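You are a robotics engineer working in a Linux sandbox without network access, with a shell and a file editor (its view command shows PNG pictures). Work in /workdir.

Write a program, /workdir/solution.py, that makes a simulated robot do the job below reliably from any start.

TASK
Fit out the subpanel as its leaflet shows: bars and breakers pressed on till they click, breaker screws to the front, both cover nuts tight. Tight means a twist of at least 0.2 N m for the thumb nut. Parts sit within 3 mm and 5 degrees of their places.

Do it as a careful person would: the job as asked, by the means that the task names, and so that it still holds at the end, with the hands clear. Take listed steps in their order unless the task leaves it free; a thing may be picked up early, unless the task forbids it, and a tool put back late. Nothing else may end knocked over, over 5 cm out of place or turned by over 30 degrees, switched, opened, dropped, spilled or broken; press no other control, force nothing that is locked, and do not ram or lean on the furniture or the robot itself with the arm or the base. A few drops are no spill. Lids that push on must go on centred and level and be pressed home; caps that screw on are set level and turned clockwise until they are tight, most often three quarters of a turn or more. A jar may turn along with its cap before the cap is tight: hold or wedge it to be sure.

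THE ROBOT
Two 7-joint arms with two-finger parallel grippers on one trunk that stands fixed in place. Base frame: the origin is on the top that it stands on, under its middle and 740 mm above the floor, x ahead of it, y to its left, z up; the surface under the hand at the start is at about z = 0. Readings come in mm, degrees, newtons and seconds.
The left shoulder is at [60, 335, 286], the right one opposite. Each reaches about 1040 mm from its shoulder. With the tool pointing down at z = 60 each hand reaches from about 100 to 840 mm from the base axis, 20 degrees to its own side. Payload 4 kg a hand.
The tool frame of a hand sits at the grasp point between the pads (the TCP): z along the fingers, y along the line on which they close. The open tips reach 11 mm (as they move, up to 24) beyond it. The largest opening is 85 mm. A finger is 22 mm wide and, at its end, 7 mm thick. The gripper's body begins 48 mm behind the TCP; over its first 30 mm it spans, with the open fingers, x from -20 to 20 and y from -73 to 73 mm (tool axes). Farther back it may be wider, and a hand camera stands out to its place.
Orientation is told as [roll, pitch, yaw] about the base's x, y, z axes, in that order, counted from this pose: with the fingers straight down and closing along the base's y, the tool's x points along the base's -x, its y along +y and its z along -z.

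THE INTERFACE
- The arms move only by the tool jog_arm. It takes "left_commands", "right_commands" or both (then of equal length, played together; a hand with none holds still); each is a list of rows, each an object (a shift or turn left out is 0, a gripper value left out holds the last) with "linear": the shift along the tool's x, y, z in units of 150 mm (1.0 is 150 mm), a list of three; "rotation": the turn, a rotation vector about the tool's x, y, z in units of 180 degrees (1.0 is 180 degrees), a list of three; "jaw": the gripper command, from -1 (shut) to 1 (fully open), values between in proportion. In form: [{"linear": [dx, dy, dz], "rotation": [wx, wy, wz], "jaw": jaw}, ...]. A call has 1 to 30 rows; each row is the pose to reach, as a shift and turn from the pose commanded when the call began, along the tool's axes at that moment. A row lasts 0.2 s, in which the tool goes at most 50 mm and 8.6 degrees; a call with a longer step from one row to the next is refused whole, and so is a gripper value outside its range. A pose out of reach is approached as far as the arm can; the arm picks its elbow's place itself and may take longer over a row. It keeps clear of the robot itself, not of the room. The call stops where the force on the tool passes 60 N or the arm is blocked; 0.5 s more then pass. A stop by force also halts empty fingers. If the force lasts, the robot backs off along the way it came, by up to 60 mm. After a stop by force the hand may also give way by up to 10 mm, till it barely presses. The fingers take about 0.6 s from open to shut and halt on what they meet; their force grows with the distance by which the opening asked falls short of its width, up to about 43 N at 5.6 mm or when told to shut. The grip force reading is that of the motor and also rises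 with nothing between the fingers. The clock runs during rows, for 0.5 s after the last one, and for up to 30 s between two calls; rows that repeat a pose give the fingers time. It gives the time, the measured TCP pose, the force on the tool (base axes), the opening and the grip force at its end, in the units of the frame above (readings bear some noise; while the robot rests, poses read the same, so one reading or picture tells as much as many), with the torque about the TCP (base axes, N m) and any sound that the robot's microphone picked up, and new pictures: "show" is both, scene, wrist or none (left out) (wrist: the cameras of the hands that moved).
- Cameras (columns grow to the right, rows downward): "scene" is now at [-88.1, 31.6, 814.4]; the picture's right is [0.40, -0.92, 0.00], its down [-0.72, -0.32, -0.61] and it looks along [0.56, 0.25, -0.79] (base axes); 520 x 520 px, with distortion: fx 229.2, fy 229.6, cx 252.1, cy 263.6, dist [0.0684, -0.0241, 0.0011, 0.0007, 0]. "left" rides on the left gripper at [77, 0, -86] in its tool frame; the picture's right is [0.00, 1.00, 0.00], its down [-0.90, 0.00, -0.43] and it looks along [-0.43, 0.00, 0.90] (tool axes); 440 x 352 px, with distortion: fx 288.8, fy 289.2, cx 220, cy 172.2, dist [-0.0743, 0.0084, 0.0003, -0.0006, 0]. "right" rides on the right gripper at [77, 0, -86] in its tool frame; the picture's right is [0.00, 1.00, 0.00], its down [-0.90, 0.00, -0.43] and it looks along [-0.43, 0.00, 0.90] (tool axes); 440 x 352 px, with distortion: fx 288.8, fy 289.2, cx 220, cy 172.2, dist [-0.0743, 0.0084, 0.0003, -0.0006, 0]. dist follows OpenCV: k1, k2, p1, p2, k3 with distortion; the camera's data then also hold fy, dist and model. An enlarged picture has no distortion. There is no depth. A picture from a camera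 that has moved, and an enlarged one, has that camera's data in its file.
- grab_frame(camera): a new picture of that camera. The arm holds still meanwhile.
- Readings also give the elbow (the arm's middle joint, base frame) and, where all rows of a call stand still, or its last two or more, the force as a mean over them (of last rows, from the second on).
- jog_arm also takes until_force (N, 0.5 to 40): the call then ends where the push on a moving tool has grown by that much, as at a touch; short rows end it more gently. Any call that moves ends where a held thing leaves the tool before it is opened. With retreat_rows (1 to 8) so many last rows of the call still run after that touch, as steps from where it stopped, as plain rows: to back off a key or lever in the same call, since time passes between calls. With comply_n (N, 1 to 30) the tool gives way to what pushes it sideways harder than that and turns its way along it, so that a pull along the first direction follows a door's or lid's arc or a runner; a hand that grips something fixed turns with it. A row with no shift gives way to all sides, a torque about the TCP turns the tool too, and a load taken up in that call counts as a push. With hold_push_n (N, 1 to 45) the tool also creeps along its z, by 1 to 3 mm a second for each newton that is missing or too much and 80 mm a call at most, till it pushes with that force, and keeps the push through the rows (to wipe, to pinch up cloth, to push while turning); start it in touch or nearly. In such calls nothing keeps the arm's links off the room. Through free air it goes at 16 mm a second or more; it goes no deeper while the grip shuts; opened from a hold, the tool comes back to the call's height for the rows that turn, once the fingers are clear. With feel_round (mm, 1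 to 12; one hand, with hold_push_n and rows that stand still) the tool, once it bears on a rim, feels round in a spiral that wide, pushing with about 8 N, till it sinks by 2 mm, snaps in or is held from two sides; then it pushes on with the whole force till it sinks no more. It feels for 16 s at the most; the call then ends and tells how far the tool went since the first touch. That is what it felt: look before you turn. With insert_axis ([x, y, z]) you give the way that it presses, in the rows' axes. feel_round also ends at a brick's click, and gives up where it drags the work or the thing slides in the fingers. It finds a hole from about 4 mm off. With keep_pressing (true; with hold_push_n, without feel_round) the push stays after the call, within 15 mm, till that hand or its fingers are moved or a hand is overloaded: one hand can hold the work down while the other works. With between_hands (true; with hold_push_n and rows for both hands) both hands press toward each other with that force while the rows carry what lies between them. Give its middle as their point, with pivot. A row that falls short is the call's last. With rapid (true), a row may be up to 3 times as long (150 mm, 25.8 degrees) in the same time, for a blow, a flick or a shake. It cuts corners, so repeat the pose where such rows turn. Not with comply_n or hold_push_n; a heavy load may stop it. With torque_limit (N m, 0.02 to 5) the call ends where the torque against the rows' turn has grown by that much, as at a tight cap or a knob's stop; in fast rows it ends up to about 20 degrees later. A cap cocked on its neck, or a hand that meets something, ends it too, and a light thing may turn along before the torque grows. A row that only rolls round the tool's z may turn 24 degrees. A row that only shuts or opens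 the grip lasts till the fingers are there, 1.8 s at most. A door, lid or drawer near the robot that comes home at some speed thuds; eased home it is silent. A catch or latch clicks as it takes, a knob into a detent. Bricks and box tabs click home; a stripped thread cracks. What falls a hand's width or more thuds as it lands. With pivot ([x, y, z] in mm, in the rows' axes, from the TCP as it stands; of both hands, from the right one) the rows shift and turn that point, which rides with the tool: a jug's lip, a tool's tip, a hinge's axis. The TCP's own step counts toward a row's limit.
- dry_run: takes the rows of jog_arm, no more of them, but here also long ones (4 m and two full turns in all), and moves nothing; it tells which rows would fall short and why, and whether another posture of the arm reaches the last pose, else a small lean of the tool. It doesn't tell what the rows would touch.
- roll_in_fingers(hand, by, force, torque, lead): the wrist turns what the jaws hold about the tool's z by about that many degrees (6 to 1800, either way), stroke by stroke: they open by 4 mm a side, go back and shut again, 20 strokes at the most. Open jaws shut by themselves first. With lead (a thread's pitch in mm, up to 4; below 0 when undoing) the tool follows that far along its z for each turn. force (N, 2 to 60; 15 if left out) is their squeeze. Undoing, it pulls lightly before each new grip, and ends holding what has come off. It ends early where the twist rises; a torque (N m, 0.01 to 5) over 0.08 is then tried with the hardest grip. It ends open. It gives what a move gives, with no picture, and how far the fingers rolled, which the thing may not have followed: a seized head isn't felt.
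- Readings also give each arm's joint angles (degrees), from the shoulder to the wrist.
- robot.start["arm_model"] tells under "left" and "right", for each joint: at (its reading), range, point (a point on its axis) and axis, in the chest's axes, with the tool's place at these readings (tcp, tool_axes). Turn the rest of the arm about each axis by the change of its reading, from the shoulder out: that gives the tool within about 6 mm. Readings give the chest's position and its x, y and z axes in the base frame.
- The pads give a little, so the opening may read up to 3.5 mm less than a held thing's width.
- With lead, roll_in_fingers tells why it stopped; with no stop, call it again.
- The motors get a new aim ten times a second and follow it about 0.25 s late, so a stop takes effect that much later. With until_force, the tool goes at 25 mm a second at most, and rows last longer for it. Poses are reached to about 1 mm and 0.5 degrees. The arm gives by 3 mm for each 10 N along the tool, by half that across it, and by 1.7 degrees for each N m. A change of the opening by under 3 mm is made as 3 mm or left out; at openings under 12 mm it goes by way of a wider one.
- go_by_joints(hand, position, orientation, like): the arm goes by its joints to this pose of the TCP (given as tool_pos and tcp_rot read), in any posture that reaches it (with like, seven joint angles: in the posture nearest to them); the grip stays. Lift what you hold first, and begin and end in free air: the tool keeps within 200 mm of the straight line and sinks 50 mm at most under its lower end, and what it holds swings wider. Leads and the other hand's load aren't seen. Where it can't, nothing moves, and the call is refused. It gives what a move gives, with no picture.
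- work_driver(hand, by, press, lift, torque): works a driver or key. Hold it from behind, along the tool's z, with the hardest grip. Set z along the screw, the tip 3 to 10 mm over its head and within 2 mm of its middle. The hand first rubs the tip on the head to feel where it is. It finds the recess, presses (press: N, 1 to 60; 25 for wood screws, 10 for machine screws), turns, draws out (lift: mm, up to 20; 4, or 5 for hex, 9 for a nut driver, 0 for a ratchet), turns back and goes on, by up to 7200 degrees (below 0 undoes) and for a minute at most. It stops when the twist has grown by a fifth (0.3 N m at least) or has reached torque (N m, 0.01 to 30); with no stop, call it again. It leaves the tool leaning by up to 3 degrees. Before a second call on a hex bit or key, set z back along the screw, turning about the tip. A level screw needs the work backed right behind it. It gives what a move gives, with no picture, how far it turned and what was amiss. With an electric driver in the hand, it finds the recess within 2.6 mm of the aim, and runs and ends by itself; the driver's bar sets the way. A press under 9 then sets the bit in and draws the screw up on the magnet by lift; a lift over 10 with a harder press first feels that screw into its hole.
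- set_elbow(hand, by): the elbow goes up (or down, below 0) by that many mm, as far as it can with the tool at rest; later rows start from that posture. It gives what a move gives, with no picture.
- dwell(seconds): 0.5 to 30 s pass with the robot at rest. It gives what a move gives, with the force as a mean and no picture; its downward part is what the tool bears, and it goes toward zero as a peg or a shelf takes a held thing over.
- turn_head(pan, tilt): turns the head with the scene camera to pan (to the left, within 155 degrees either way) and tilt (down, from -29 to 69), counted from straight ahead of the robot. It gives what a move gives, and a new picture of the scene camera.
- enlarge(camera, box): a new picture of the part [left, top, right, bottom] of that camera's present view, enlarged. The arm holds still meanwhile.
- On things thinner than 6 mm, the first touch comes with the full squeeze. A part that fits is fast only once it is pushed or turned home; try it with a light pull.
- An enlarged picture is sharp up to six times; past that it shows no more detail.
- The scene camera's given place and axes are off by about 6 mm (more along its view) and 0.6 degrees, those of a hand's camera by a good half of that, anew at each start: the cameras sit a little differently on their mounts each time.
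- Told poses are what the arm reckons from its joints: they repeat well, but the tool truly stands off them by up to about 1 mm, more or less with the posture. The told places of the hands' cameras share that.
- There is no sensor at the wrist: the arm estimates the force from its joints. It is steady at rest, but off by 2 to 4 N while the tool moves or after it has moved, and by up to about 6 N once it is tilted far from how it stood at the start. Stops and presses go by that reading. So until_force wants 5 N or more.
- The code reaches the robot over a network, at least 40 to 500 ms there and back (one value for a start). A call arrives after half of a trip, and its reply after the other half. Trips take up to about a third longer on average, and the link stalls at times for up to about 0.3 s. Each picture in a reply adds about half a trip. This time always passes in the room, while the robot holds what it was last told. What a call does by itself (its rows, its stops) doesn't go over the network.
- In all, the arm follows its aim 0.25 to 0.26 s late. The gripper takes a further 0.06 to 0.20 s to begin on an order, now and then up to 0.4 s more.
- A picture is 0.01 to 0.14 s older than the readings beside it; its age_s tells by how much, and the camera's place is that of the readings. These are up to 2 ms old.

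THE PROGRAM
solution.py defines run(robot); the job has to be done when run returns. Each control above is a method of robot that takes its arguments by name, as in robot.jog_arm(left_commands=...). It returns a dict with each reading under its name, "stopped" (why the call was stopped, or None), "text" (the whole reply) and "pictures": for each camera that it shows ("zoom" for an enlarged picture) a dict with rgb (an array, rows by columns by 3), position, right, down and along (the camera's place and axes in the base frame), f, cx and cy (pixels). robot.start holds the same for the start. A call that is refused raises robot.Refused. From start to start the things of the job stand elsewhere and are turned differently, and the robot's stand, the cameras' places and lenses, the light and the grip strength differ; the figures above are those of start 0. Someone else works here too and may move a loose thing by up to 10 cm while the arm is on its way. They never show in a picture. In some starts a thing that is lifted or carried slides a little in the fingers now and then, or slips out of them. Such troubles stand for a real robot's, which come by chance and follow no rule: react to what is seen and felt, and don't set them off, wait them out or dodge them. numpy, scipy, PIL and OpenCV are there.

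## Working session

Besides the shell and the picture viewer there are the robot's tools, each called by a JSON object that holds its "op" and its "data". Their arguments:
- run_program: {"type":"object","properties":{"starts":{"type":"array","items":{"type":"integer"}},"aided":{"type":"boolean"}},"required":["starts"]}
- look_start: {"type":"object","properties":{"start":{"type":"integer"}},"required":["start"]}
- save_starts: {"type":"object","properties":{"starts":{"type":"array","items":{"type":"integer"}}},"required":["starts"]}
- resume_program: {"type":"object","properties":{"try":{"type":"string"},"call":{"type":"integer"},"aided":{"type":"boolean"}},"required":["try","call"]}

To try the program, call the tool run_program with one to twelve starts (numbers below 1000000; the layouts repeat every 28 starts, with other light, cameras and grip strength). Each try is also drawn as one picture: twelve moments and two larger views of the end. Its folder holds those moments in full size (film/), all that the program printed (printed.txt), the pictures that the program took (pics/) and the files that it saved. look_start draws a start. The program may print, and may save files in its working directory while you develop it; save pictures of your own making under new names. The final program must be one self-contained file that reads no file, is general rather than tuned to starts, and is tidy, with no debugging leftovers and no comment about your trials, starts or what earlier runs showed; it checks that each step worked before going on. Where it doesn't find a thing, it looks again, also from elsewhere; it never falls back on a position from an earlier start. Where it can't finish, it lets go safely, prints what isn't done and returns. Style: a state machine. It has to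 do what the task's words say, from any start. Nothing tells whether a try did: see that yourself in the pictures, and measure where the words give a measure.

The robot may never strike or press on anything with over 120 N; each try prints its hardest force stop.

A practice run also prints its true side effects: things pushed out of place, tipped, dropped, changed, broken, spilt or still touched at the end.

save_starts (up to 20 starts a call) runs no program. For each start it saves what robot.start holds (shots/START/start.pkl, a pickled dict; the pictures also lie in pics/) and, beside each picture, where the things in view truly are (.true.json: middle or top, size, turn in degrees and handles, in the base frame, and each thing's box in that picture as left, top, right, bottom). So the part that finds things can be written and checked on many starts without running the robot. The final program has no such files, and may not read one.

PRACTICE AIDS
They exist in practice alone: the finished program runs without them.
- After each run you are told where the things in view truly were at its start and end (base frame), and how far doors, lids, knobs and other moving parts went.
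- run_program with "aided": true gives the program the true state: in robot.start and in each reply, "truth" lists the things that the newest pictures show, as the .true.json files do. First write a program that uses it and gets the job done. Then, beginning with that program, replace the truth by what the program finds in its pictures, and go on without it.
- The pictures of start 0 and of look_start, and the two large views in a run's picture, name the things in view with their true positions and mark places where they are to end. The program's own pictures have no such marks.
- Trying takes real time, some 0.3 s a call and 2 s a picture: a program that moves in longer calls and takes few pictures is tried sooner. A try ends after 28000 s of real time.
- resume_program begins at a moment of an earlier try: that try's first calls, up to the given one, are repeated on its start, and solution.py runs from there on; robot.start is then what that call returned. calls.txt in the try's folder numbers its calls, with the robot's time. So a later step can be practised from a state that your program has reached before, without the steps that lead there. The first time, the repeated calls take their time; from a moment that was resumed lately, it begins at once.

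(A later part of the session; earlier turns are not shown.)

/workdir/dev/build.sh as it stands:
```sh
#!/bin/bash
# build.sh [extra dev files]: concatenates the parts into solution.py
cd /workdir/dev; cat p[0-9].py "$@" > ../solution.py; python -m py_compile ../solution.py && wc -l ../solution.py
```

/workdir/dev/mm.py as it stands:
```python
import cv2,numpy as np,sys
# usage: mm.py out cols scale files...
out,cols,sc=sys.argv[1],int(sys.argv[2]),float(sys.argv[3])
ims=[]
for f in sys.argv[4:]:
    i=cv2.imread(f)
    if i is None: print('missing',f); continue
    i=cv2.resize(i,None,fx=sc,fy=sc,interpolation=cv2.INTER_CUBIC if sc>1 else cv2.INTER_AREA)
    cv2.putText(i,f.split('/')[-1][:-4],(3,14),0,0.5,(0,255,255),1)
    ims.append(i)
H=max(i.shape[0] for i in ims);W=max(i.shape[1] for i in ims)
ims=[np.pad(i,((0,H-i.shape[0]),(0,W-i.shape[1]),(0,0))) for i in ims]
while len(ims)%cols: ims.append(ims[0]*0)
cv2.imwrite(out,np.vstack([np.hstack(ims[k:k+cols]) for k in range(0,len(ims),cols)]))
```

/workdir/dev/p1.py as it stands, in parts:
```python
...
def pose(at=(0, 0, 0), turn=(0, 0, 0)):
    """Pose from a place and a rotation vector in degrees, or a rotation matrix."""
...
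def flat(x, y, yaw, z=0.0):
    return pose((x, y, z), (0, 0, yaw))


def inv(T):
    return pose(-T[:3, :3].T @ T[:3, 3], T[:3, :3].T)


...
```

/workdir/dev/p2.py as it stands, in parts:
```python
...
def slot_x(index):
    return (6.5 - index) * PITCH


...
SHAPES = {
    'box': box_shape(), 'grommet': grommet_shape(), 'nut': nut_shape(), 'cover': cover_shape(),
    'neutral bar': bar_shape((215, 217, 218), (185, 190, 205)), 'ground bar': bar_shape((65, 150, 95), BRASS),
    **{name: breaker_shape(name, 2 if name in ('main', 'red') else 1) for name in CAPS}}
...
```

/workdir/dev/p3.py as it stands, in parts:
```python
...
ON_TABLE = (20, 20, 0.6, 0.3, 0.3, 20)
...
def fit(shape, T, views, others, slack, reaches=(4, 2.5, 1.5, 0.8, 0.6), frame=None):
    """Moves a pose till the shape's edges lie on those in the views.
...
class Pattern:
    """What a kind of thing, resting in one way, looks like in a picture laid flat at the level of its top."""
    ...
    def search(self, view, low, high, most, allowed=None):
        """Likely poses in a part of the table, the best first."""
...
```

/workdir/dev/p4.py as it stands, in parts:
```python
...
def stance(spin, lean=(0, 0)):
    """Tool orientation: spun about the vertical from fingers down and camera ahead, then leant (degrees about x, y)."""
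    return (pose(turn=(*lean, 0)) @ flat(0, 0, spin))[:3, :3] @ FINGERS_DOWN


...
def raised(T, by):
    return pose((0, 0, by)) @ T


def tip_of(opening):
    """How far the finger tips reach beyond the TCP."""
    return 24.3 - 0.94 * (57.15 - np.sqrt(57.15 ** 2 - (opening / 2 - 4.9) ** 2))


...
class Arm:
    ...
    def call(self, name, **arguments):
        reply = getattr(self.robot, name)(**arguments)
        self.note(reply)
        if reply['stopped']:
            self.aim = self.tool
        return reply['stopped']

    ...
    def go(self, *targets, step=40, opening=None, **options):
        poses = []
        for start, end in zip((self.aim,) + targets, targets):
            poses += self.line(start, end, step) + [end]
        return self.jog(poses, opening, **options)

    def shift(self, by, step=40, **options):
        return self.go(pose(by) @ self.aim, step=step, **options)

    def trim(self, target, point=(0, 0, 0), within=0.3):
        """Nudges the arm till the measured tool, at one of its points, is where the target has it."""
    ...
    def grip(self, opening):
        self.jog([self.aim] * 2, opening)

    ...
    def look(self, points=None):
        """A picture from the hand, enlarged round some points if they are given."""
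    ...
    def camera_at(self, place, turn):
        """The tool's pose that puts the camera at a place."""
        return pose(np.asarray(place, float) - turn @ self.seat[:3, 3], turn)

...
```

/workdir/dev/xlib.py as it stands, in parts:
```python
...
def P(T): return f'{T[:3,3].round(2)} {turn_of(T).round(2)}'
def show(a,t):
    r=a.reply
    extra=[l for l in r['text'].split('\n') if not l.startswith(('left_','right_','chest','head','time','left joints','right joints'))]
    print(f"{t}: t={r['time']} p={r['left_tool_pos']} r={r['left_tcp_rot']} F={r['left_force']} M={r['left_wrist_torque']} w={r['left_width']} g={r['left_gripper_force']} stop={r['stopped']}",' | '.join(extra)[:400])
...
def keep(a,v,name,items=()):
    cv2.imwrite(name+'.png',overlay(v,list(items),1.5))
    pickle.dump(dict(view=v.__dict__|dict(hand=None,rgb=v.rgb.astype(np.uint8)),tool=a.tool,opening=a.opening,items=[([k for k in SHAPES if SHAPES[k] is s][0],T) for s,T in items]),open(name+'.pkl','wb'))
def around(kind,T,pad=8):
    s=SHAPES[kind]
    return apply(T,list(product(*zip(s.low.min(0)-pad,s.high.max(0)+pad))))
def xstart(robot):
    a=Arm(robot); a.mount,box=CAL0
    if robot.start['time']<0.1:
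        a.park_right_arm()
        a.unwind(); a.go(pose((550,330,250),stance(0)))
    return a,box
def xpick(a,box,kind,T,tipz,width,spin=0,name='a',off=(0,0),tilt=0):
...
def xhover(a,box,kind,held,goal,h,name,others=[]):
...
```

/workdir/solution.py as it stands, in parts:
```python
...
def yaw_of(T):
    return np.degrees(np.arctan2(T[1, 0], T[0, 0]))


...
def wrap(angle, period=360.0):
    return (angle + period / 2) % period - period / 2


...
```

```bash
cd /workdir; cat > dev/x3.py <<'EOF'
def run(robot):
    a,box=xstart(robot)
    oth=[(SHAPES['main'],box@flat(slot_x(0.5),-22,0,14.4)),(SHAPES['red'],box@flat(slot_x(2.5),-22,0,14.4))]
    a.go(raised(a.aim,100)); a.go(a.camera_at((440,290,350),stance(0,(0,-25.4)))); a.call('dwell',seconds=0.5)
    v=a.look(); nuts=Pattern('nut').search(v,(350,300),(600,470),2); print([n[:2,3] for n in nuts])
    v=a.look([(300,-100,0),(300,700,0),(800,300,0)]); keep(a,v,'full'); print(v.focal,v.centre,v.size)
    T=flat(249,231,88)
    G=pose((0,28,11+11*np.sin(np.radians(22))),stance(0,(0,-22)))@pose((0,0,-tip_of(21.5)))
    a.go(raised(T@G,200),raised(T@G,110),opening=85); a.call('dwell',seconds=0.5); show(a,'over')
    v=a.look(); T,sup=fit(SHAPES['cover'],T,[v],[(SHAPES['box'],box)],ON_TABLE); keep(a,v,'c_pre',[(SHAPES['cover'],T)]); print(P(T),sup)
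    a.go(raised(T@G,30),opening=45); a.go(T@G,step=5,until_force=8); show(a,'down'); 
    a.grip(0); show(a,'grip'); held=inv(a.tool)@T
    a.shift((0,0,40),step=8); a.call('dwell',seconds=0.5); show(a,'lift')
    v=a.look(); T2,sup=fit(SHAPES['cover'],a.tool@held,[v],[(SHAPES['box'],box)],(3,3,3,3,3,3)); keep(a,v,'c_lift',[(SHAPES['cover'],T2)]); print(P(inv(a.tool@held)@T2),sup); held=inv(a.tool)@T2
    a.shift((0,0,80),step=20)
    goal=box@flat(0,0,0,56)
    a.go(raised(goal@inv(held),65),step=20)
    held,goal=xhover(a,box,'cover',held,goal,32,'c',oth)
    held,goal=xhover(a,box,'cover',held,goal,18,'c2',oth)
    tgt=goal@inv(held)
    a.go(raised(tgt,17)); a.trim(raised(tgt,17),held[:3,3]); show(a,'trim'); print('tgt',P(tgt))
    a.shift((0,0,-24),step=3,until_force=8); show(a,'down'); print('   part',P(inv(goal)@a.tool@held))
    a.shift((0,0,-4),step=3); show(a,'press'); print('   part',P(inv(goal)@a.tool@held))
    a.go(a.tool); a.grip(45); a.shift((0,0,90)); a.grip(85)
    v=a.look(); T,s=fit(SHAPES['cover'],goal,[v],[(SHAPES['box'],box)]+oth,(2,2,2,2,2,2)); print('after',P(inv(goal)@T),s); keep(a,v,'c_after',[(SHAPES['cover'],T)])
    oth.append((SHAPES['cover'],goal))
    n=max(nuts,key=lambda n:n[1,3])
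    held=xpick(a,box,'nut',flat(n[0,3],n[1,3],0),3,23.7,name='n')
    goal=box@flat(147,45,0,58.3)
    held,goal=xhover(a,box,'nut',held,goal,18,'n',oth)
    tgt=pose(goal[:3,3],stance(0))@pose(-held[:3,3]); print('held',P(held))
    a.go(raised(tgt,14)); a.trim(raised(tgt,14),held[:3,3]); show(a,'trim'); print('tgt',P(tgt))
    a.shift((0,0,-14),step=2,until_force=6); show(a,'down'); print('   part',P(inv(goal)@a.tool@held))
    a.shift((0,0,-2),step=2); show(a,'press'); print('   part',P(inv(goal)@a.tool@held))
EOF
dev/build.sh xlib.py x3.py
```

```text
743 ../solution.py
```

{"op": "resume_program", "data": {"try": "012_start0", "call": 119}}

```text
start 0: the program ran to its end; ended at 268 s after 53 calls; force stops 0; side effects: subpanel nut0 is still touched; picture: runs/013_start0/film.png
truly, at the start (base frame, mm): cable grommet middle [610.0, 326.0, 14.0], turned 166.0 degrees; cable grommet middle [665.0, 412.0, 14.0], turned 178.0 degrees; cable grommet middle [610.0, 439.0, 14.0], turned -169.0 degrees; subpanel cover middle [249.0, 231.0, 12.0], turned -92.0 degrees; neutral bar middle [467.0, 355.0, 12.0], turned -176.0 degrees; ground bar middle [622.0, 373.0, 12.0], turned 175.0 degrees; main breaker middle [736.0, 127.0, 34.0], turned -177.0 degrees; red double breaker middle [835.0, 385.0, 34.0], turned -166.0 degrees; yellow breaker middle [912.0, 273.0, 34.0], turned 155.0 degrees; yellow breaker middle [727.0, 325.0, 34.0], turned -178.0 degrees; white breaker middle [978.0, 160.0, 34.0], turned 176.0 degrees; blue breaker middle [799.0, 250.0, 34.0], turned -174.0 degrees; white breaker middle [907.0, 392.0, 34.0], turned -171.0 degrees; yellow breaker middle [824.0, 123.0, 34.0], turned 163.0 degrees; blue breaker middle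 [979.0, 265.0, 34.0], turned 152.0 degrees; blue breaker middle [923.0, 104.0, 34.0], turned 149.0 degrees
truly, at the end (base frame, mm): cable grommet middle [610.0, 326.0, 14.0], turned 166.0 degrees; cable grommet middle [665.0, 412.0, 14.0], turned 178.0 degrees; cable grommet middle [661.0, 303.0, 42.0], turned 180.0 degrees; subpanel cover middle [240.0, 298.0, 12.0], turned -92.0 degrees; neutral bar middle [615.0, 268.0, 34.0], turned 180.0 degrees; ground bar middle [622.0, 373.0, 12.0], turned 175.0 degrees; main breaker middle [664.0, 193.0, 48.0], turned 180.0 degrees; red double breaker middle [626.0, 193.0, 48.0], turned 180.0 degrees; yellow breaker middle [912.0, 273.0, 34.0], turned 155.0 degrees; yellow breaker middle [727.0, 325.0, 34.0], turned -178.0 degrees; white breaker middle [978.0, 160.0, 34.0], turned 176.0 degrees; blue breaker middle [799.0, 250.0, 34.0], turned -174.0 degrees; white breaker middle [907.0, 392.0, 34.0], turned -171.0 degrees; yellow breaker middle [824.0, 123.0, 34.0], turned 163.0 degrees; blue breaker middle [979.0, 265.0, 34.0], turned 152.0 degrees; blue breaker middle [923.0, 104.0, 34.0], turned 149.0 degrees
-1.5] M=[0.07, 0.28, 0.04] w=0.0 g=34.8 stop=None 
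in hand change [1.42 2.14 3.65] [-2.79 -0.9   0.66] 0.2595419847328244 box change at goal [-0.7  -0.43  0.  ] [-0.01  0.    0.  ] 0.9791666666666666
trim: t=227.8 p=[538.9, 234.9, 106.2] r=[-4.9, 21.1, 177.7] F=[0.6, -1.2, 0.0] M=[0.23, 0.21, 0.14] w=0.0 g=34.0 stop=None 
tgt [538.97 234.83  89.77] [-172.41    2.34  -32.17]
down: t=230.5 p=[537.9, 235.0, 82.3] r=[-4.9, 21.0, 177.7] F=[2.2, -0.9, 1.0] M=[0.15, 0.52, 0.08] w=0.0 g=34.6 stop=None 
   part [-1.04  0.05 -7.39] [-0.22  0.04  0.12]
press: t=231.8 p=[538.3, 234.7, 79.1] r=[-4.9, 21.0, 177.7] F=[0.4, 1.2, 1.5] M=[-0.2, 0.18, -0.04] w=0.0 g=34.8 stop=None 
   part [ -0.64  -0.24 -10.59] [-0.22  0.04  0.12]
after [ 0.3  -0.86 -3.76] [ 3.18  0.12 -0.05] 0.34710743801652894
nut [462.54 405.91   0.02] [ 0.    0.   -0.01] 0.7333333333333333
down: t=247.3 p=[462.6, 406.0, 26.2] r=[0.0, -0.1, -179.9] F=[2.4, -1.8, 0.5] M=[0.29, 0.34, 0.28] w=37.6 g=0.0 stop=None 
trim: t=247.3 p=[462.6, 406.0, 26.2] r=[0.0, -0.1, -179.9] F=[2.4, -1.8, 0.5] M=[0.29, 0.34, 0.28] w=37.6 g=0.0 stop=None 
grip: t=248.8 p=[462.6, 406.0, 26.3] r=[0.0, -0.1, -179.9] F=[2.4, -1.8, 1.4] M=[0.28, 0.35, 0.27] w=25.7 g=42.5 stop=None 
lift: t=250.8 p=[462.5, 406.2, 116.7] r=[0.0, 0.0, -179.9] F=[0.8, -0.6, 0.0] M=[0.15, 0.2, -0.18] w=25.7 g=43.0 stop=None 
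hover: t=255.9 p=[696.7, 259.6, 102.5] r=[0.0, 0.0, -179.9] F=[1.0, -0.7, -0.6] M=[-0.01, 0.13, -0.03] w=25.7 g=43.0 stop=None 
in hand change [ 0.02 -0.45  0.29] [ 0.17  0.17 -0.  ] 0.5869565217391305 box change at goal [-0.15 -0.38 -0.  ] [-0.01  0.    0.  ] 0.7948717948717948
held [ 0.    0.54 25.99] [-179.83   -0.17   -0.11]
trim: t=264.5 p=[696.0, 259.1, 98.4] r=[0.0, 0.0, -179.9] F=[1.9, 0.3, -0.9] M=[0.05, 0.37, -0.03] w=25.7 g=43.1 stop=None 
tgt [696.36 259.08  84.29] [180.   0.   0.]
down: t=266.5 p=[696.6, 259.5, 90.2] r=[-0.1, 0.0, -179.9] F=[0.2, 1.3, -0.6] M=[-0.08, 0.08, 0.04] w=25.7 g=42.6 stop=stopped in row 6 (left hand): the force on the tool changed by as much as was asked; the commanded pose now lies on the row's line, as far along as the tool got stopped in row 6 (left hand): the force on the tool changed by as much as was asked; the commanded pose now lies on the row's line, as far along as the tool got
   part [0.24 0.46 5.91] [0.28 0.07 0.09]
press: t=267.8 p=[696.6, 259.5, 90.2] r=[-0.1, 0.1, -179.8] F=[0.0, 3.4, 2.1] M=[-0.1, 0.12, 0.03] w=25.7 g=43.3 stop=None 
   part [0.28 0.46 5.91] [ 0.28 -0.03  0.19]
```

```bash
cd /workdir/runs/013_start0; cut -c1-190 printed.txt | head -12; python ../../dev/mm.py ../../tmp/m.png 3 0.7 full.png c_pre.png c_lift.png n_pre.png n_hover.png; awk '{print substr($0,1,110)}' calls.txt | sed -n '119,135p'
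```

```text
[array([377., 345.]), array([462.5, 406.5])]
267.1 [218.9 170.9] [440 351]
over: t=201.1 p=[220.9, 223.5, 146.1] r=[0.1, 21.9, -91.9] F=[1.3, -0.6, 2.1] M=[-0.08, 0.11, 0.1] w=85.1 g=0.1 stop=None 
[247.9  231.    -0.02] [ 0.05  0.12 88.25] 0.9786821705426356
down: t=205.2 p=[220.2, 223.0, 36.5] r=[0.0, 21.8, -91.8] F=[1.4, -1.1, 1.1] M=[0.21, 0.23, 0.16] w=45.2 g=0.1 stop=None 
grip: t=206.8 p=[220.2, 222.9, 36.4] r=[0.0, 21.8, -91.8] F=[1.3, -1.1, 1.1] M=[0.21, 0.22, 0.16] w=0.0 g=35.0 stop=None 
lift: t=210.2 p=[220.0, 222.8, 76.4] r=[0.0, 21.8, -91.8] F=[-0.1, 1.3, -1.2] M=[-0.18, 0.04, -0.07] w=0.0 g=34.4 stop=None 
[-0.03  0.16 -1.46] [-0.83  1.87  0.06] 0.13675213675213677
hover: t=219.9 p=[539.3, 241.3, 125.2] r=[-0.8, 23.9, 179.7] F=[2.0, 0.7, -1.3] M=[-0.19, 0.23, 0.07] w=0.0 g=34.5 stop=None 
in hand change [-0.54  0.44  2.59] [-1.29 -1.68 -0.29] 0.1945392491467577 box change at goal [-0.48 -0.81  0.01] [-0.01  0.    0.01] 0.9302325581395349
hover: t=223.8 p=[540.5, 239.3, 109.6] r=[-2.2, 22.2, 179.2] F=[1.0, -0.1, -1.5] M=[0.07, 0.28, 0.04] w=0.0 g=34.8 stop=None 
in hand change [1.42 2.14 3.65] [-2.79 -0.9   0.66] 0.2595419847328244 box change at goal [-0.7  -0.43  0.  ] [-0.01  0.    0.  ] 0.9791666666666666
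119 187.7 s enlarge
120 189.0 s dwell
121 189.3 s grab_frame
122 191.0 s jog_arm
123 193.2 s jog_arm
124 194.4 s dwell
125 194.7 s grab_frame
126 195.3 s enlarge
127 199.8 s jog_arm
128 201.1 s dwell
129 201.3 s grab_frame
130 202.8 s jog_arm
131 205.2 s jog_arm
132 206.8 s jog_arm
133 208.9 s jog_arm
134 210.2 s dwell
135 210.5 s grab_frame
```

View /workdir/tmp/m.png

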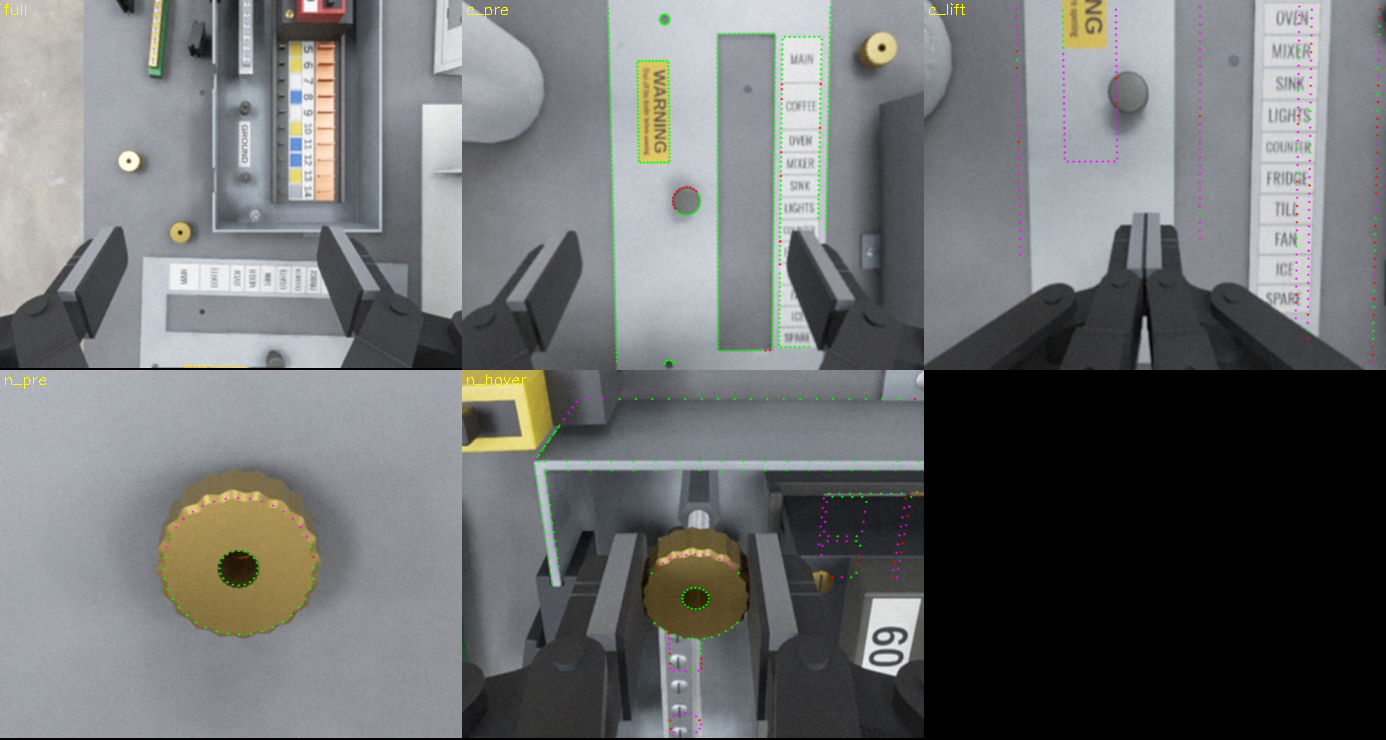

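```bash
cd /workdir; python - <<'EOF'
s=open('dev/x3.py').read()
i=s.index("    a.go(raised(a.aim,100))"); j=s.index("    T=flat(249")
s=s[:i]+"    a.grip(85); a.shift((0,0,100)); nuts=[flat(377,345,0),flat(462.5,406,0)]\n"+s[j:]
s=s.replace("flat(249,231,88)","flat(239,298,88)").replace("a.go(raised(T@G,200),raised(T@G,110),opening=85)","a.go(raised(T@G,110),opening=85)").replace("(0,-22)","(0,-30)").replace("radians(22)","radians(30)")
s+='''    r=a.call('roll_in_fingers',hand='left',by=720,force=15,lead=1.0,torque=0.3); show(a,'roll'); print(a.reply['text'][:300]); print('   part',P(inv(goal)@a.tool@held))
    v=a.look(around('nut',goal,15)); keep(a,v,'n_r1',[])
    for i in range(3):
        r=a.call('roll_in_fingers',hand='left',by=1080,force=15,lead=1.0,torque=0.3); show(a,'roll'); print([k for k in a.reply]); print('   part',P(inv(goal)@a.tool@held))
        v=a.look(around('nut',goal,15)); keep(a,v,f'n_r{i+2}',[])
'''
open('dev/x3.py','w').write(s)
EOF
dev/build.sh xlib.py x3.py
```

```text
746 ../solution.py
```

{"op": "resume_program", "data": {"try": "013_start0", "call": 132}}

```text
start 0: the program ran to its end; ended at 482 s after 62 calls; force stops 0; side effects: none; picture: runs/014_start0/film.png
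truly, at the start (base frame, mm): cable grommet middle [610.0, 326.0, 14.0], turned 166.0 degrees; cable grommet middle [665.0, 412.0, 14.0], turned 178.0 degrees; cable grommet middle [610.0, 439.0, 14.0], turned -169.0 degrees; subpanel cover middle [249.0, 231.0, 12.0], turned -92.0 degrees; neutral bar middle [467.0, 355.0, 12.0], turned -176.0 degrees; ground bar middle [622.0, 373.0, 12.0], turned 175.0 degrees; main breaker middle [736.0, 127.0, 34.0], turned -177.0 degrees; red double breaker middle [835.0, 385.0, 34.0], turned -166.0 degrees; yellow breaker middle [912.0, 273.0, 34.0], turned 155.0 degrees; yellow breaker middle [727.0, 325.0, 34.0], turned -178.0 degrees; white breaker middle [978.0, 160.0, 34.0], turned 176.0 degrees; blue breaker middle [799.0, 250.0, 34.0], turned -174.0 degrees; white breaker middle [907.0, 392.0, 34.0], turned -171.0 degrees; yellow breaker middle [824.0, 123.0, 34.0], turned 163.0 degrees; blue breaker middle [979.0, 265.0, 34.0], turned 152.0 degrees; blue breaker middle [923.0, 104.0, 34.0], turned 149.0 degrees
truly, at the end (base frame, mm): cable grommet middle [610.0, 326.0, 14.0], turned 166.0 degrees; cable grommet middle [665.0, 412.0, 14.0], turned 178.0 degrees; cable grommet middle [661.0, 303.0, 42.0], turned 180.0 degrees; subpanel cover middle [550.0, 214.0, 68.0], turned 180.0 degrees; ground bar middle [622.0, 373.0, 12.0], turned 175.0 degrees; main breaker middle [664.0, 193.0, 48.0], turned 180.0 degrees; red double breaker middle [626.0, 193.0, 48.0], turned 180.0 degrees; yellow breaker middle [912.0, 273.0, 34.0], turned 155.0 degrees; yellow breaker middle [727.0, 325.0, 34.0], turned -178.0 degrees; white breaker middle [978.0, 160.0, 34.0], turned 176.0 degrees; blue breaker middle [799.0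, 250.0, 34.0], turned -174.0 degrees; white breaker middle [907.0, 392.0, 34.0], turned -171.0 degrees; yellow breaker middle [824.0, 123.0, 34.0], turned 163.0 degrees; blue breaker middle [979.0, 265.0, 34.0], turned 152.0 degrees; blue breaker middle [923.0, 104.0, 34.0], turned 149.0 degrees; yellow breaker middle [984.0, 389.0, 34.0], turned -164.0 degrees
tool_pos: [696.8, 259.7, 89.1]
left_tcp_rot: [-0.1, -0.3, 0.1]
left_force: [2.1, -0.5, -0.9]
left_mean force: [2.1, -0.46, -0.95]
left_wrist_torque: [0.09, 0.26, 0.17]
left_width: 38.0
left_gripper_force: 0.0
left_joint angles: [-7.7, 61.1, -36.8, 55.8, 33.5, 71.7, 156.3]
left_elbow
   part [0.14 1.68 4.52] [   2.35    0.16 -179.77]
roll: t=406.8 p=[696.2, 260.2, 88.1] r=[-1.1, -0.1, -0.3] F=[2.8, -0.7, -0.3] M=[0.1, 0.3, 0.01] w=38.3 g=0.1 stop=None fingers rolled: 900.0 | strokes: 6
['stopped', 'text', 'time', 'left_tool_pos', 'left_tcp_rot', 'left_force', 'left_mean force', 'left_wrist_torque', 'left_width', 'left_gripper_force', 'left_joint angles', 'left_elbow', 'right_tool_pos', 'right_tcp_rot', 'right_force', 'right_mean force', 'right_wrist_torque', 'right_width', 'right_gripper_force', 'right_joint angles', 'right_elbow', 'chest position', 'chest axes', 'head pan, tilt', 'fingers rolled', 'strokes', 'pictures']
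   part [-0.55  1.73  3.51] [ -2.04   1.42 179.81]
roll: t=469.5 p=[696.8, 259.6, 87.4] r=[0.6, 1.2, 176.3] F=[1.0, -1.0, -1.4] M=[0.08, 0.24, 0.08] w=38.0 g=0.0 stop=the twist at the wrist rose to the torque asked for fingers rolled: 541.0 | strokes: 6 | stopped: the twist at the wrist rose to the torque asked for
['stopped', 'text', 'time', 'left_tool_pos', 'left_tcp_rot', 'left_force', 'left_mean force', 'left_wrist_torque', 'left_width', 'left_gripper_force', 'left_joint angles', 'left_elbow', 'right_tool_pos', 'right_tcp_rot', 'right_force', 'right_mean force', 'right_wrist_torque', 'right_width', 'right_gripper_force', 'right_joint angles', 'right_elbow', 'chest position', 'chest axes', 'head pan, tilt', 'fingers rolled', 'strokes', 'pictures']
   part [ 2.01 -0.71  2.86] [-0.77  0.01 -3.6 ]
roll: t=481.6 p=[697.1, 259.4, 87.4] r=[0.3, 1.2, 173.4] F=[0.8, 0.3, -0.4] M=[-0.07, 0.31, -0.07] w=38.0 g=0.1 stop=the twist at the wrist rose to the torque asked for fingers rolled: 2.0 | strokes: 2 | stopped: the twist at the wrist rose to the torque asked for
['stopped', 'text', 'time', 'left_tool_pos', 'left_tcp_rot', 'left_force', 'left_mean force', 'left_wrist_torque', 'left_width', 'left_gripper_force', 'left_joint angles', 'left_elbow', 'right_tool_pos', 'right_tcp_rot', 'right_force', 'right_mean force', 'right_wrist_torque', 'right_width', 'right_gripper_force', 'right_joint angles', 'right_elbow', 'chest position', 'chest axes', 'head pan, tilt', 'fingers rolled', 'strokes', 'pictures']
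   part [ 2.26 -0.83  2.86] [-0.47  0.01 -6.49]
```

```bash
cd /workdir/runs/014_start0; grep -v "^\['sto\|^left_\|^time" printed.txt | cut -c1-250 | head -42; python ../../dev/mm.py ../../tmp/m.png 4 0.6 c_lift.png c_hover.png c2_hover.png c_after.png n_hover.png n_r1.png n_r2.png n_r4.png
```

```text
over: t=214.3 p=[210.8, 286.5, 147.0] r=[-0.1, 30.1, -91.8] F=[-0.4, 0.8, 2.4] M=[-0.25, -0.06, 0.04] w=84.8 g=0.1 stop=None 
[239.2  298.72  -0.04] [ 0.03  0.08 88.08] 0.9863013698630136
down: t=218.5 p=[210.6, 287.7, 36.9] r=[-0.1, 30.2, -91.8] F=[1.7, -0.3, 1.0] M=[0.04, 0.22, 0.25] w=44.9 g=0.1 stop=None 
grip: t=220.1 p=[210.6, 287.6, 36.9] r=[-0.1, 30.1, -91.8] F=[1.7, 0.7, 0.8] M=[-0.13, -0.03, 0.14] w=21.4 g=42.5 stop=None 
lift: t=223.3 p=[210.7, 287.9, 77.4] r=[-0.3, 30.1, -91.9] F=[-0.6, -1.0, -2.1] M=[0.02, 0.12, -0.07] w=21.4 g=42.7 stop=None 
[-0.49  0.45  0.18] [0.08 0.1  0.03] 0.9586466165413534
hover: t=233.2 p=[537.9, 242.6, 123.9] r=[0.1, 30.3, -179.9] F=[2.9, -2.3, -1.2] M=[0.44, 0.65, 0.18] w=21.4 g=42.7 stop=None 
in hand change [-0.37 -0.99  0.21] [ 0.23 -0.13 -0.05] 0.8317460317460318 box change at goal [-0.38 -0.18  0.02] [-0.01  0.    0.  ] 0.7538461538461538
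hover: t=237.1 p=[538.3, 243.5, 110.2] r=[0.1, 30.3, -179.9] F=[-0.7, -1.3, -2.2] M=[0.2, 0.16, 0.19] w=21.4 g=42.7 stop=None 
in hand change [-0.07 -0.13 -0.1 ] [-0.03 -0.   -0.02] 0.8675078864353313 box change at goal [-0.47 -0.55  0.05] [-0.02 -0.   -0.  ] 0.6956521739130435
trim: t=245.7 p=[536.5, 243.3, 109.4] r=[0.1, 30.2, -179.9] F=[1.1, -1.0, -2.4] M=[0.33, 0.33, 0.06] w=21.4 g=42.7 stop=None 
tgt [537.47 242.58  92.54] [173.58   0.28  46.68]
down: t=248.4 p=[537.5, 242.5, 92.5] r=[0.2, 30.5, -179.8] F=[0.5, -1.7, -3.0] M=[0.17, 0.19, 0.04] w=21.4 g=43.1 stop=stopped in row 10 (left hand): the force on the tool changed by as much as was asked; the commanded pose now lies on the row's line
   part [ 0.28 -0.01 -0.02] [ 0.12 -0.4  -0.01]
press: t=249.7 p=[537.8, 242.6, 92.4] r=[0.2, 30.9, -179.8] F=[-1.0, -2.4, 4.5] M=[0.69, 0.05, 0.33] w=21.4 g=42.5 stop=None 
   part [ 0.83  0.1  -0.04] [ 0.12 -0.8  -0.01]
after [0.88 0.31 0.03] [ 0.25  0.03 -0.05] 0.9232505643340858
nut [462.79 406.18   0.02] [-0.    0.   -0.01] 0.75
down: t=264.9 p=[462.4, 406.1, 26.8] r=[-0.1, -0.1, 180.0] F=[1.4, -2.1, 0.7] M=[0.29, 0.23, 0.14] w=37.3 g=0.1 stop=None 
trim: t=264.9 p=[462.4, 406.1, 26.8] r=[-0.1, -0.1, 180.0] F=[1.4, -2.1, 0.7] M=[0.29, 0.23, 0.14] w=37.3 g=0.1 stop=None 
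grip: t=266.4 p=[462.6, 406.1, 27.0] r=[-0.1, -0.1, 180.0] F=[1.6, -2.0, 0.7] M=[0.28, 0.25, 0.14] w=26.1 g=42.9 stop=None 
lift: t=268.4 p=[462.9, 406.1, 117.2] r=[-0.1, -0.1, 180.0] F=[1.9, -1.4, -0.9] M=[0.21, 0.32, -0.08] w=26.1 g=42.9 stop=None 
hover: t=273.4 p=[696.1, 258.7, 103.3] r=[-0.1, -0.1, 180.0] F=[-0.3, -0.9, 2.0] M=[0.14, -0.16, 0.1] w=26.1 g=42.4 stop=None 
in hand change [ 0.54 -1.02  0.71] [-0.08  1.29 -0.  ] 0.45652173913043476 box change at goal [-0.49  0.04  0.01] [-0.01  0.01 -0.02] 0.6410256410256411
held [ 0.77  0.99 26.26] [179.81   0.01   1.87]
trim: t=282.0 p=[695.5, 260.1, 98.6] r=[-0.1, -0.1, 180.0] F=[1.8, -0.7, 0.6] M=[0.05, 0.3, 0.14] w=26.1 g=42.6 stop=None 
tgt [695.25 259.95  84.57] [180.   0.   0.]
down: t=284.5 p=[696.1, 259.4, 91.0] r=[0.0, -0.1, -180.0] F=[1.1, -1.4, 0.4] M=[0.16, 0.16, 0.13] w=25.7 g=42.6 stop=stopped in row 9 (left hand): the force on the tool changed by as much as was asked; the commanded pose now lies on the row's line, 
   part [ 0.8  -0.55  6.43] [-0.17  1.28  0.12]
press: t=285.9 p=[696.1, 259.4, 91.0] r=[0.0, -0.1, -180.0] F=[-0.4, -1.2, 3.4] M=[0.16, 0.2, 0.14] w=25.7 g=43.2 stop=None 
   part [ 0.8  -0.55  6.43] [-0.17  1.28  0.12]
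roll: t=334.7 p=[696.8, 259.7, 89.1] r=[-0.1, -0.3, 0.1] F=[2.1, -0.5, -0.9] M=[0.09, 0.26, 0.17] w=38.0 g=0.0 stop=None fingers rolled: 720.0 | strokes: 5
   part [0.14 1.68 4.52] [   2.35    0.16 -179.77]
roll: t=406.8 p=[696.2, 260.2, 88.1] r=[-1.1, -0.1, -0.3] F=[2.8, -0.7, -0.3] M=[0.1, 0.3, 0.01] w=38.3 g=0.1 stop=None fingers rolled: 900.0 | strokes: 6
   part [-0.55  1.73  3.51] [ -2.04   1.42 179.81]
roll: t=469.5 p=[696.8, 259.6, 87.4] r=[0.6, 1.2, 176.3] F=[1.0, -1.0, -1.4] M=[0.08, 0.24, 0.08] w=38.0 g=0.0 stop=the twist at the wrist rose to the torque asked for fingers rolled: 541.0 | strokes: 6 | stopped: the twist at the wrist rose to the t
   part [ 2.01 -0.71  2.86] [-0.77  0.01 -3.6 ]
roll: t=481.6 p=[697.1, 259.4, 87.4] r=[0.3, 1.2, 173.4] F=[0.8, 0.3, -0.4] M=[-0.07, 0.31, -0.07] w=38.0 g=0.1 stop=the twist at the wrist rose to the torque asked for fingers rolled: 2.0 | strokes: 2 | stopped: the twist at the wrist rose to the to
   part [ 2.26 -0.83  2.86] [-0.47  0.01 -6.49]
```

View /workdir/tmp/m.png

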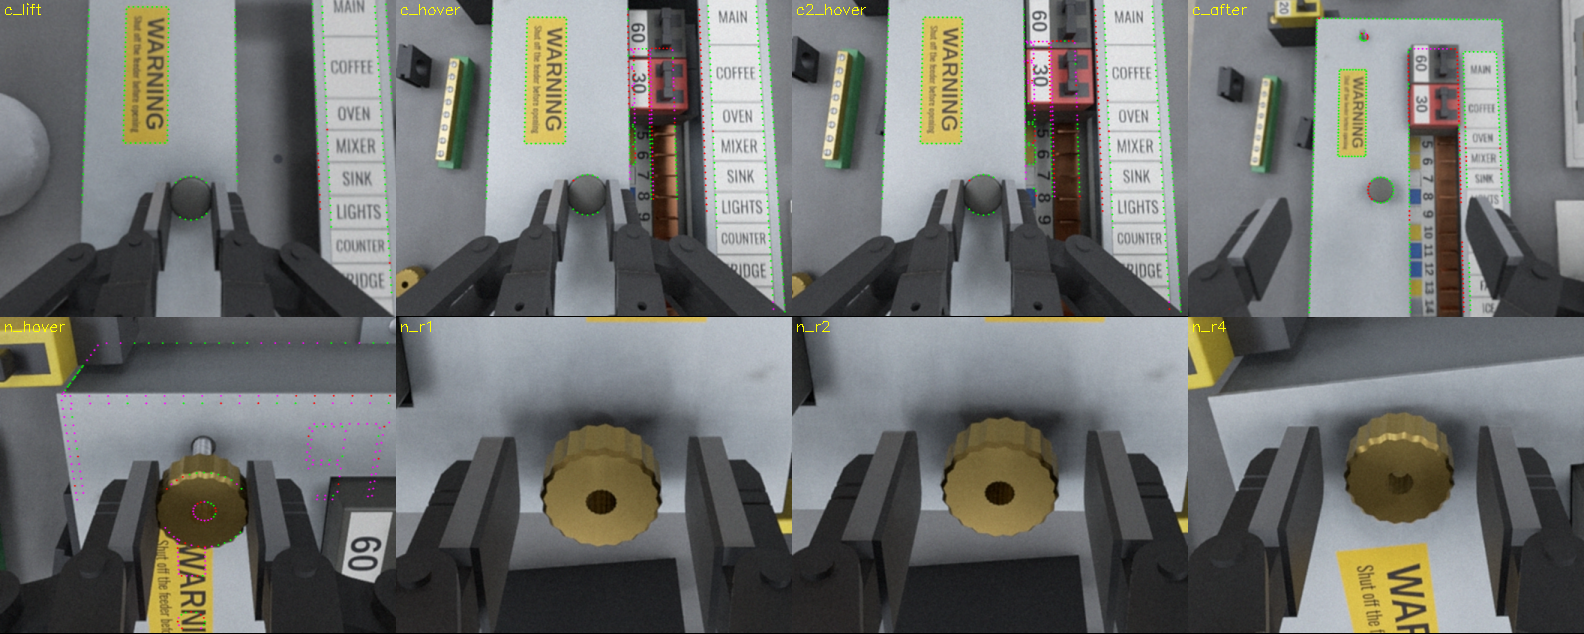

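```bash
cd /workdir
ls -l --time-style=full-iso runs/014_start0/solution.py runs/014_start0/film.png runs/014_start0/c_pre.png runs/014_start0/n_r4.png; cat > dev/x4.py <<'EOF'
def margins(a,box,kind,held,goal,name,h,oth,offs):
    held,goal=xhover(a,box,kind,held,goal,h+3,name,oth)
    tgt=goal@inv(held)
    if kind=='nut': tgt=pose(goal[:3,3],stance(0))@pose(-held[:3,3])
    for o in offs:
        t=pose((*o,0))@tgt
        a.go(raised(t,h)); a.trim(raised(t,h),held[:3,3],0.4); p0=(inv(goal)@a.tool@held)[:3,3]
        a.shift((0,0,-h-5),step=4,until_force=7); print(kind,o,'from',p0.round(1),'to',(inv(goal)@a.tool@held)[:3,3].round(1),a.force)
        a.go(raised(a.tool,h+2-(inv(goal)@a.tool@held)[2,3]),step=5)
    a.go(raised(tgt,h)); a.trim(raised(tgt,h),held[:3,3],0.4); a.shift((0,0,-h-5),step=4,until_force=7); print(kind,'final',(inv(goal)@a.tool@held)[:3,3].round(1))
OFFS=[(1,0),(-1,0),(1.7,0),(-1.7,0),(2.5,0),(0,1),(0,-1),(0,1.7),(0,-1.7),(0,2.5)]
def run(robot):
    a,box=xstart(robot)
    held=xpick(a,box,'grommet',flat(665,412,-2),12,12.9,name='g')
    margins(a,box,'grommet',held,box@flat(0,88.7,0,28),'g',31,[],OFFS)
    a.grip(26); a.shift((0,0,60))
    # drag the ground bar by its top
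    T=flat(621.3,372,-5)
    a.go(raised(a.aim,50),raised(T@pose((0,0,23),stance(90))@pose((0,0,-24.3)),80),opening=0); a.shift((0,0,-70)); a.shift((0,0,-20),step=3,until_force=6); show(a,'touch')
    a.shift((0,0,-3)); show(a,'press')
    a.shift((0,-20,0),step=2); show(a,'drag'); a.shift((0,0,90)); a.go(pose(a.aim[:3,3],stance(0)),opening=85)
    v=a.look(around('ground bar',T,35)); keep(a,v,'drag'); T=Pattern('ground bar').search(v,(560,320),(680,420),1)[0]; print(P(T))
    if abs(wrap(yaw_of(T)))>90: T=T@flat(0,0,180)
    held=xpick(a,box,'ground bar',T,2.5,15.2,name='n')
    margins(a,box,'ground bar',held,box@flat(-65,53,0,22),'n',12,[],OFFS)
    a.shift((0,0,-20),step=3); show(a,'press'); a.go(a.tool); a.grip(26); a.shift((0,0,70))
    held=xpick(a,box,'blue',flat(799,250,6),43.5,43.9,name='y',off=(-3.5,0),tilt=15)
    margins(a,box,'blue',held,box@flat(slot_x(7),-22,0,14.4),'y',13,[],OFFS)
    for k in range(8):
        a.shift((0,0,-3),step=3); show(a,'press')
        if 'snap' in a.reply['text']: break
    a.go(a.tool); a.grip(56); a.shift((0,0,70))
    held=xpick(a,box,'nut',flat(462.5,406,0),3,23.7,name='u')
    margins(a,box,'nut',held,box@flat(147,45,0,58.3),'u',14,[],OFFS)
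EOF
dev/build.sh xlib.py x4.py
```

```text
-rw-r--r-- 1 agent agent  432639 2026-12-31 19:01:55.534852976 +0000 runs/014_start0/c_pre.png
-rw-r--r-- 1 agent agent 1246680 1970-01-01 00:00:00.000000000 +0000 runs/014_start0/film.png
-rw-r--r-- 1 agent agent  448018 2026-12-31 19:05:19.934860447 +0000 runs/014_start0/n_r4.png
-rw-r--r-- 1 agent agent   37480 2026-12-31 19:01:40.895514705 +0000 runs/014_start0/solution.py
743 ../solution.py
```

{"op": "resume_program", "data": {"try": "010_start0", "call": 68}}

```text
start 0: the program ran to its end; ended at 520 s after 271 calls; force stops 0; side effects: none; picture: runs/015_start0/film.png
truly, at the start (base frame, mm): cable grommet middle [610.0, 326.0, 14.0], turned 166.0 degrees; cable grommet middle [665.0, 412.0, 14.0], turned 178.0 degrees; cable grommet middle [610.0, 439.0, 14.0], turned -169.0 degrees; subpanel cover middle [249.0, 231.0, 12.0], turned -92.0 degrees; neutral bar middle [467.0, 355.0, 12.0], turned -176.0 degrees; ground bar middle [622.0, 373.0, 12.0], turned 175.0 degrees; main breaker middle [736.0, 127.0, 34.0], turned -177.0 degrees; red double breaker middle [835.0, 385.0, 34.0], turned -166.0 degrees; yellow breaker middle [912.0, 273.0, 34.0], turned 155.0 degrees; yellow breaker middle [727.0, 325.0, 34.0], turned -178.0 degrees; white breaker middle [978.0, 160.0, 34.0], turned 176.0 degrees; blue breaker middle [799.0, 250.0, 34.0], turned -174.0 degrees; white breaker middle [907.0, 392.0, 34.0], turned -171.0 degrees; yellow breaker middle [824.0, 123.0, 34.0], turned 163.0 degrees; blue breaker middle [979.0, 265.0, 34.0], turned 152.0 degrees; blue breaker middle [923.0, 104.0, 34.0], turned 149.0 degrees
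truly, at the end (base frame, mm): cable grommet middle [624.0, 328.0, 7.0], turned 174.0 degrees; cable grommet middle [550.0, 303.0, 42.0], turned -180.0 degrees; cable grommet middle [661.0, 303.0, 42.0], turned 180.0 degrees; subpanel cover middle [249.0, 231.0, 12.0], turned -92.0 degrees; neutral bar middle [615.0, 268.0, 34.0], turned 180.0 degrees; ground bar middle [610.0, 359.0, 8.0], turned 172.0 degrees; main breaker middle [736.0, 127.0, 34.0], turned -177.0 degrees; red double breaker middle [835.0, 385.0, 34.0], turned -166.0 degrees; yellow breaker middle [912.0, 273.0, 34.0], turned 155.0 degrees; yellow breaker middle [727.0, 325.0, 34.0], turned -178.0 degrees; white breaker middle [978.0, 160.0, 34.0], turned 176.0 degrees; blue breaker middle [541.0, 193.0, 48.0], turned 180.0 degrees; white breaker middle [907.0, 392.0, 34.0], turned -171.0 degrees; yellow breaker middle [824.0, 123.0, 34.0], turned 163.0 degrees; blue breaker middle [979.0, 265.0, 34.0], turned 152.0 degrees; blue breaker middle [923.0, 104.0, 34.0], turned 149.0 degrees
, 0) from [ 2.1  0.  12.8] to [0.2 0.2 0.2] [ 0.6 -1.   1.4]
blue (-1.7, 0) from [-2.1 -0.1 12.9] to [-0.7  0.   0.3] [0.  0.4 0.8]
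blue (2.5, 0) from [ 2.5 -0.1 12.3] to [2.4 0.3 9. ] [-0.6 -0.8  0. ]
blue (0, 1) from [ 0.3  1.1 12.6] to [-0.5  0.4  0.1] [ 0.5 -0.8 -0.8]
blue (0, -1) from [-0.2 -1.2 12.7] to [-0.3 -0.4  0.3] [ 0.9 -1.2  0.1]
blue (0, 1.7) from [ 0.3  1.4 13.7] to [-0.4  0.4  0.2] [ 1.1 -0.8  1.6]
blue (0, -1.7) from [-0.3 -2.  12.6] to [-0.2 -0.4  0.2] [-0.2  0.1  2.3]
blue (0, 2.5) from [ 0.   2.5 12.4] to [-0.2  2.7  8.7] [ 0.  -0.4  0.5]
blue final [-0.3  0.2  0.2]
press: t=425.1 p=[531.1, 193.0, 82.3] r=[0.2, 15.1, 179.9] F=[-0.7, 0.2, 6.0] M=[-0.01, 0.21, 0.1] w=43.9 g=42.6 stop=None 
press: t=426.4 p=[531.1, 192.9, 82.2] r=[0.1, 15.1, 179.9] F=[-2.9, 0.8, 11.9] M=[0.02, 0.29, 0.12] w=43.9 g=42.7 stop=None 
press: t=427.8 p=[530.9, 192.7, 81.2] r=[0.1, 15.1, 179.9] F=[-4.9, -0.4, 15.6] M=[0.15, 0.37, 0.12] w=43.9 g=42.2 stop=None heard: snap
nut [462.45 405.92   0.03] [ 0.    0.01 -0.01] 0.75
down: t=440.9 p=[463.0, 406.0, 27.5] r=[-0.1, 0.0, -179.9] F=[0.2, -0.5, 1.8] M=[0.09, 0.0, 0.18] w=38.3 g=0.1 stop=None 
trim: t=440.9 p=[463.0, 406.0, 27.5] r=[-0.1, 0.0, -179.9] F=[0.2, -0.5, 1.8] M=[0.09, 0.0, 0.18] w=38.3 g=0.1 stop=None 
grip: t=442.5 p=[463.0, 406.0, 27.4] r=[-0.1, 0.0, -179.9] F=[0.2, -0.6, 1.8] M=[0.1, 0.01, 0.19] w=0.0 g=31.9 stop=None 
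lift: t=444.4 p=[462.7, 405.7, 117.8] r=[-0.2, 0.0, -179.9] F=[1.6, -0.4, 0.4] M=[0.05, 0.4, -0.04] w=0.0 g=31.9 stop=None 
hover: t=449.4 p=[697.0, 258.6, 103.3] r=[-0.1, 0.0, -179.8] F=[1.0, -0.7, -0.9] M=[0.09, 0.18, 0.03] w=0.0 g=32.3 stop=None 
in hand change [0. 0. 0.] [0. 0. 0.] 0.0 box change at goal [-0.06 -0.25 -0.25] [ 0.02  0.04 -0.05] 0.8789473684210526
nut (1, 0) from [ 1.  -0.1 14.1] to [ 1.5 -0.   7.1] [ 1.4 -0.8  1.2]
nut (-1, 0) from [-1.3 -0.2 13.9] to [-1.2 -0.1  7.2] [ 0.5 -1.4  1.3]
nut (1.7, 0) from [ 1.8  0.1 13.8] to [ 2.1 -0.2  7.1] [ 0.7 -0.1  1.7]
nut (-1.7, 0) from [-1.5  0.3 14.3] to [-2.3 -0.3  7.3] [ 0.  -0.2  1.5]
nut (2.5, 0) from [ 2.4 -0.2 13.5] to [ 3.  -0.2  7.2] [ 1.2 -0.6  0.5]
nut (0, 1) from [ 0.3  0.9 13.6] to [0.8 1.  7. ] [ 2.1 -2.   1.9]
nut (0, -1) from [-0.  -1.7 13.2] to [-0.6 -1.2  7.1] [ 2.3 -1.8  0.9]
nut (0, 1.7) from [ 0.3  1.6 14.4] to [0.5 1.4 7.2] [ 2.  -0.5  2.5]
nut (0, -1.7) from [-0.3 -1.4 14. ] to [ 0.2 -1.6  7. ] [ 0.  -0.5  1.1]
nut (0, 2.5) from [-0.4  2.5 14.4] to [0.  2.7 7.1] [-1.3 -0.8  1.8]
nut final [ 0.2 -0.5  7.3]
```

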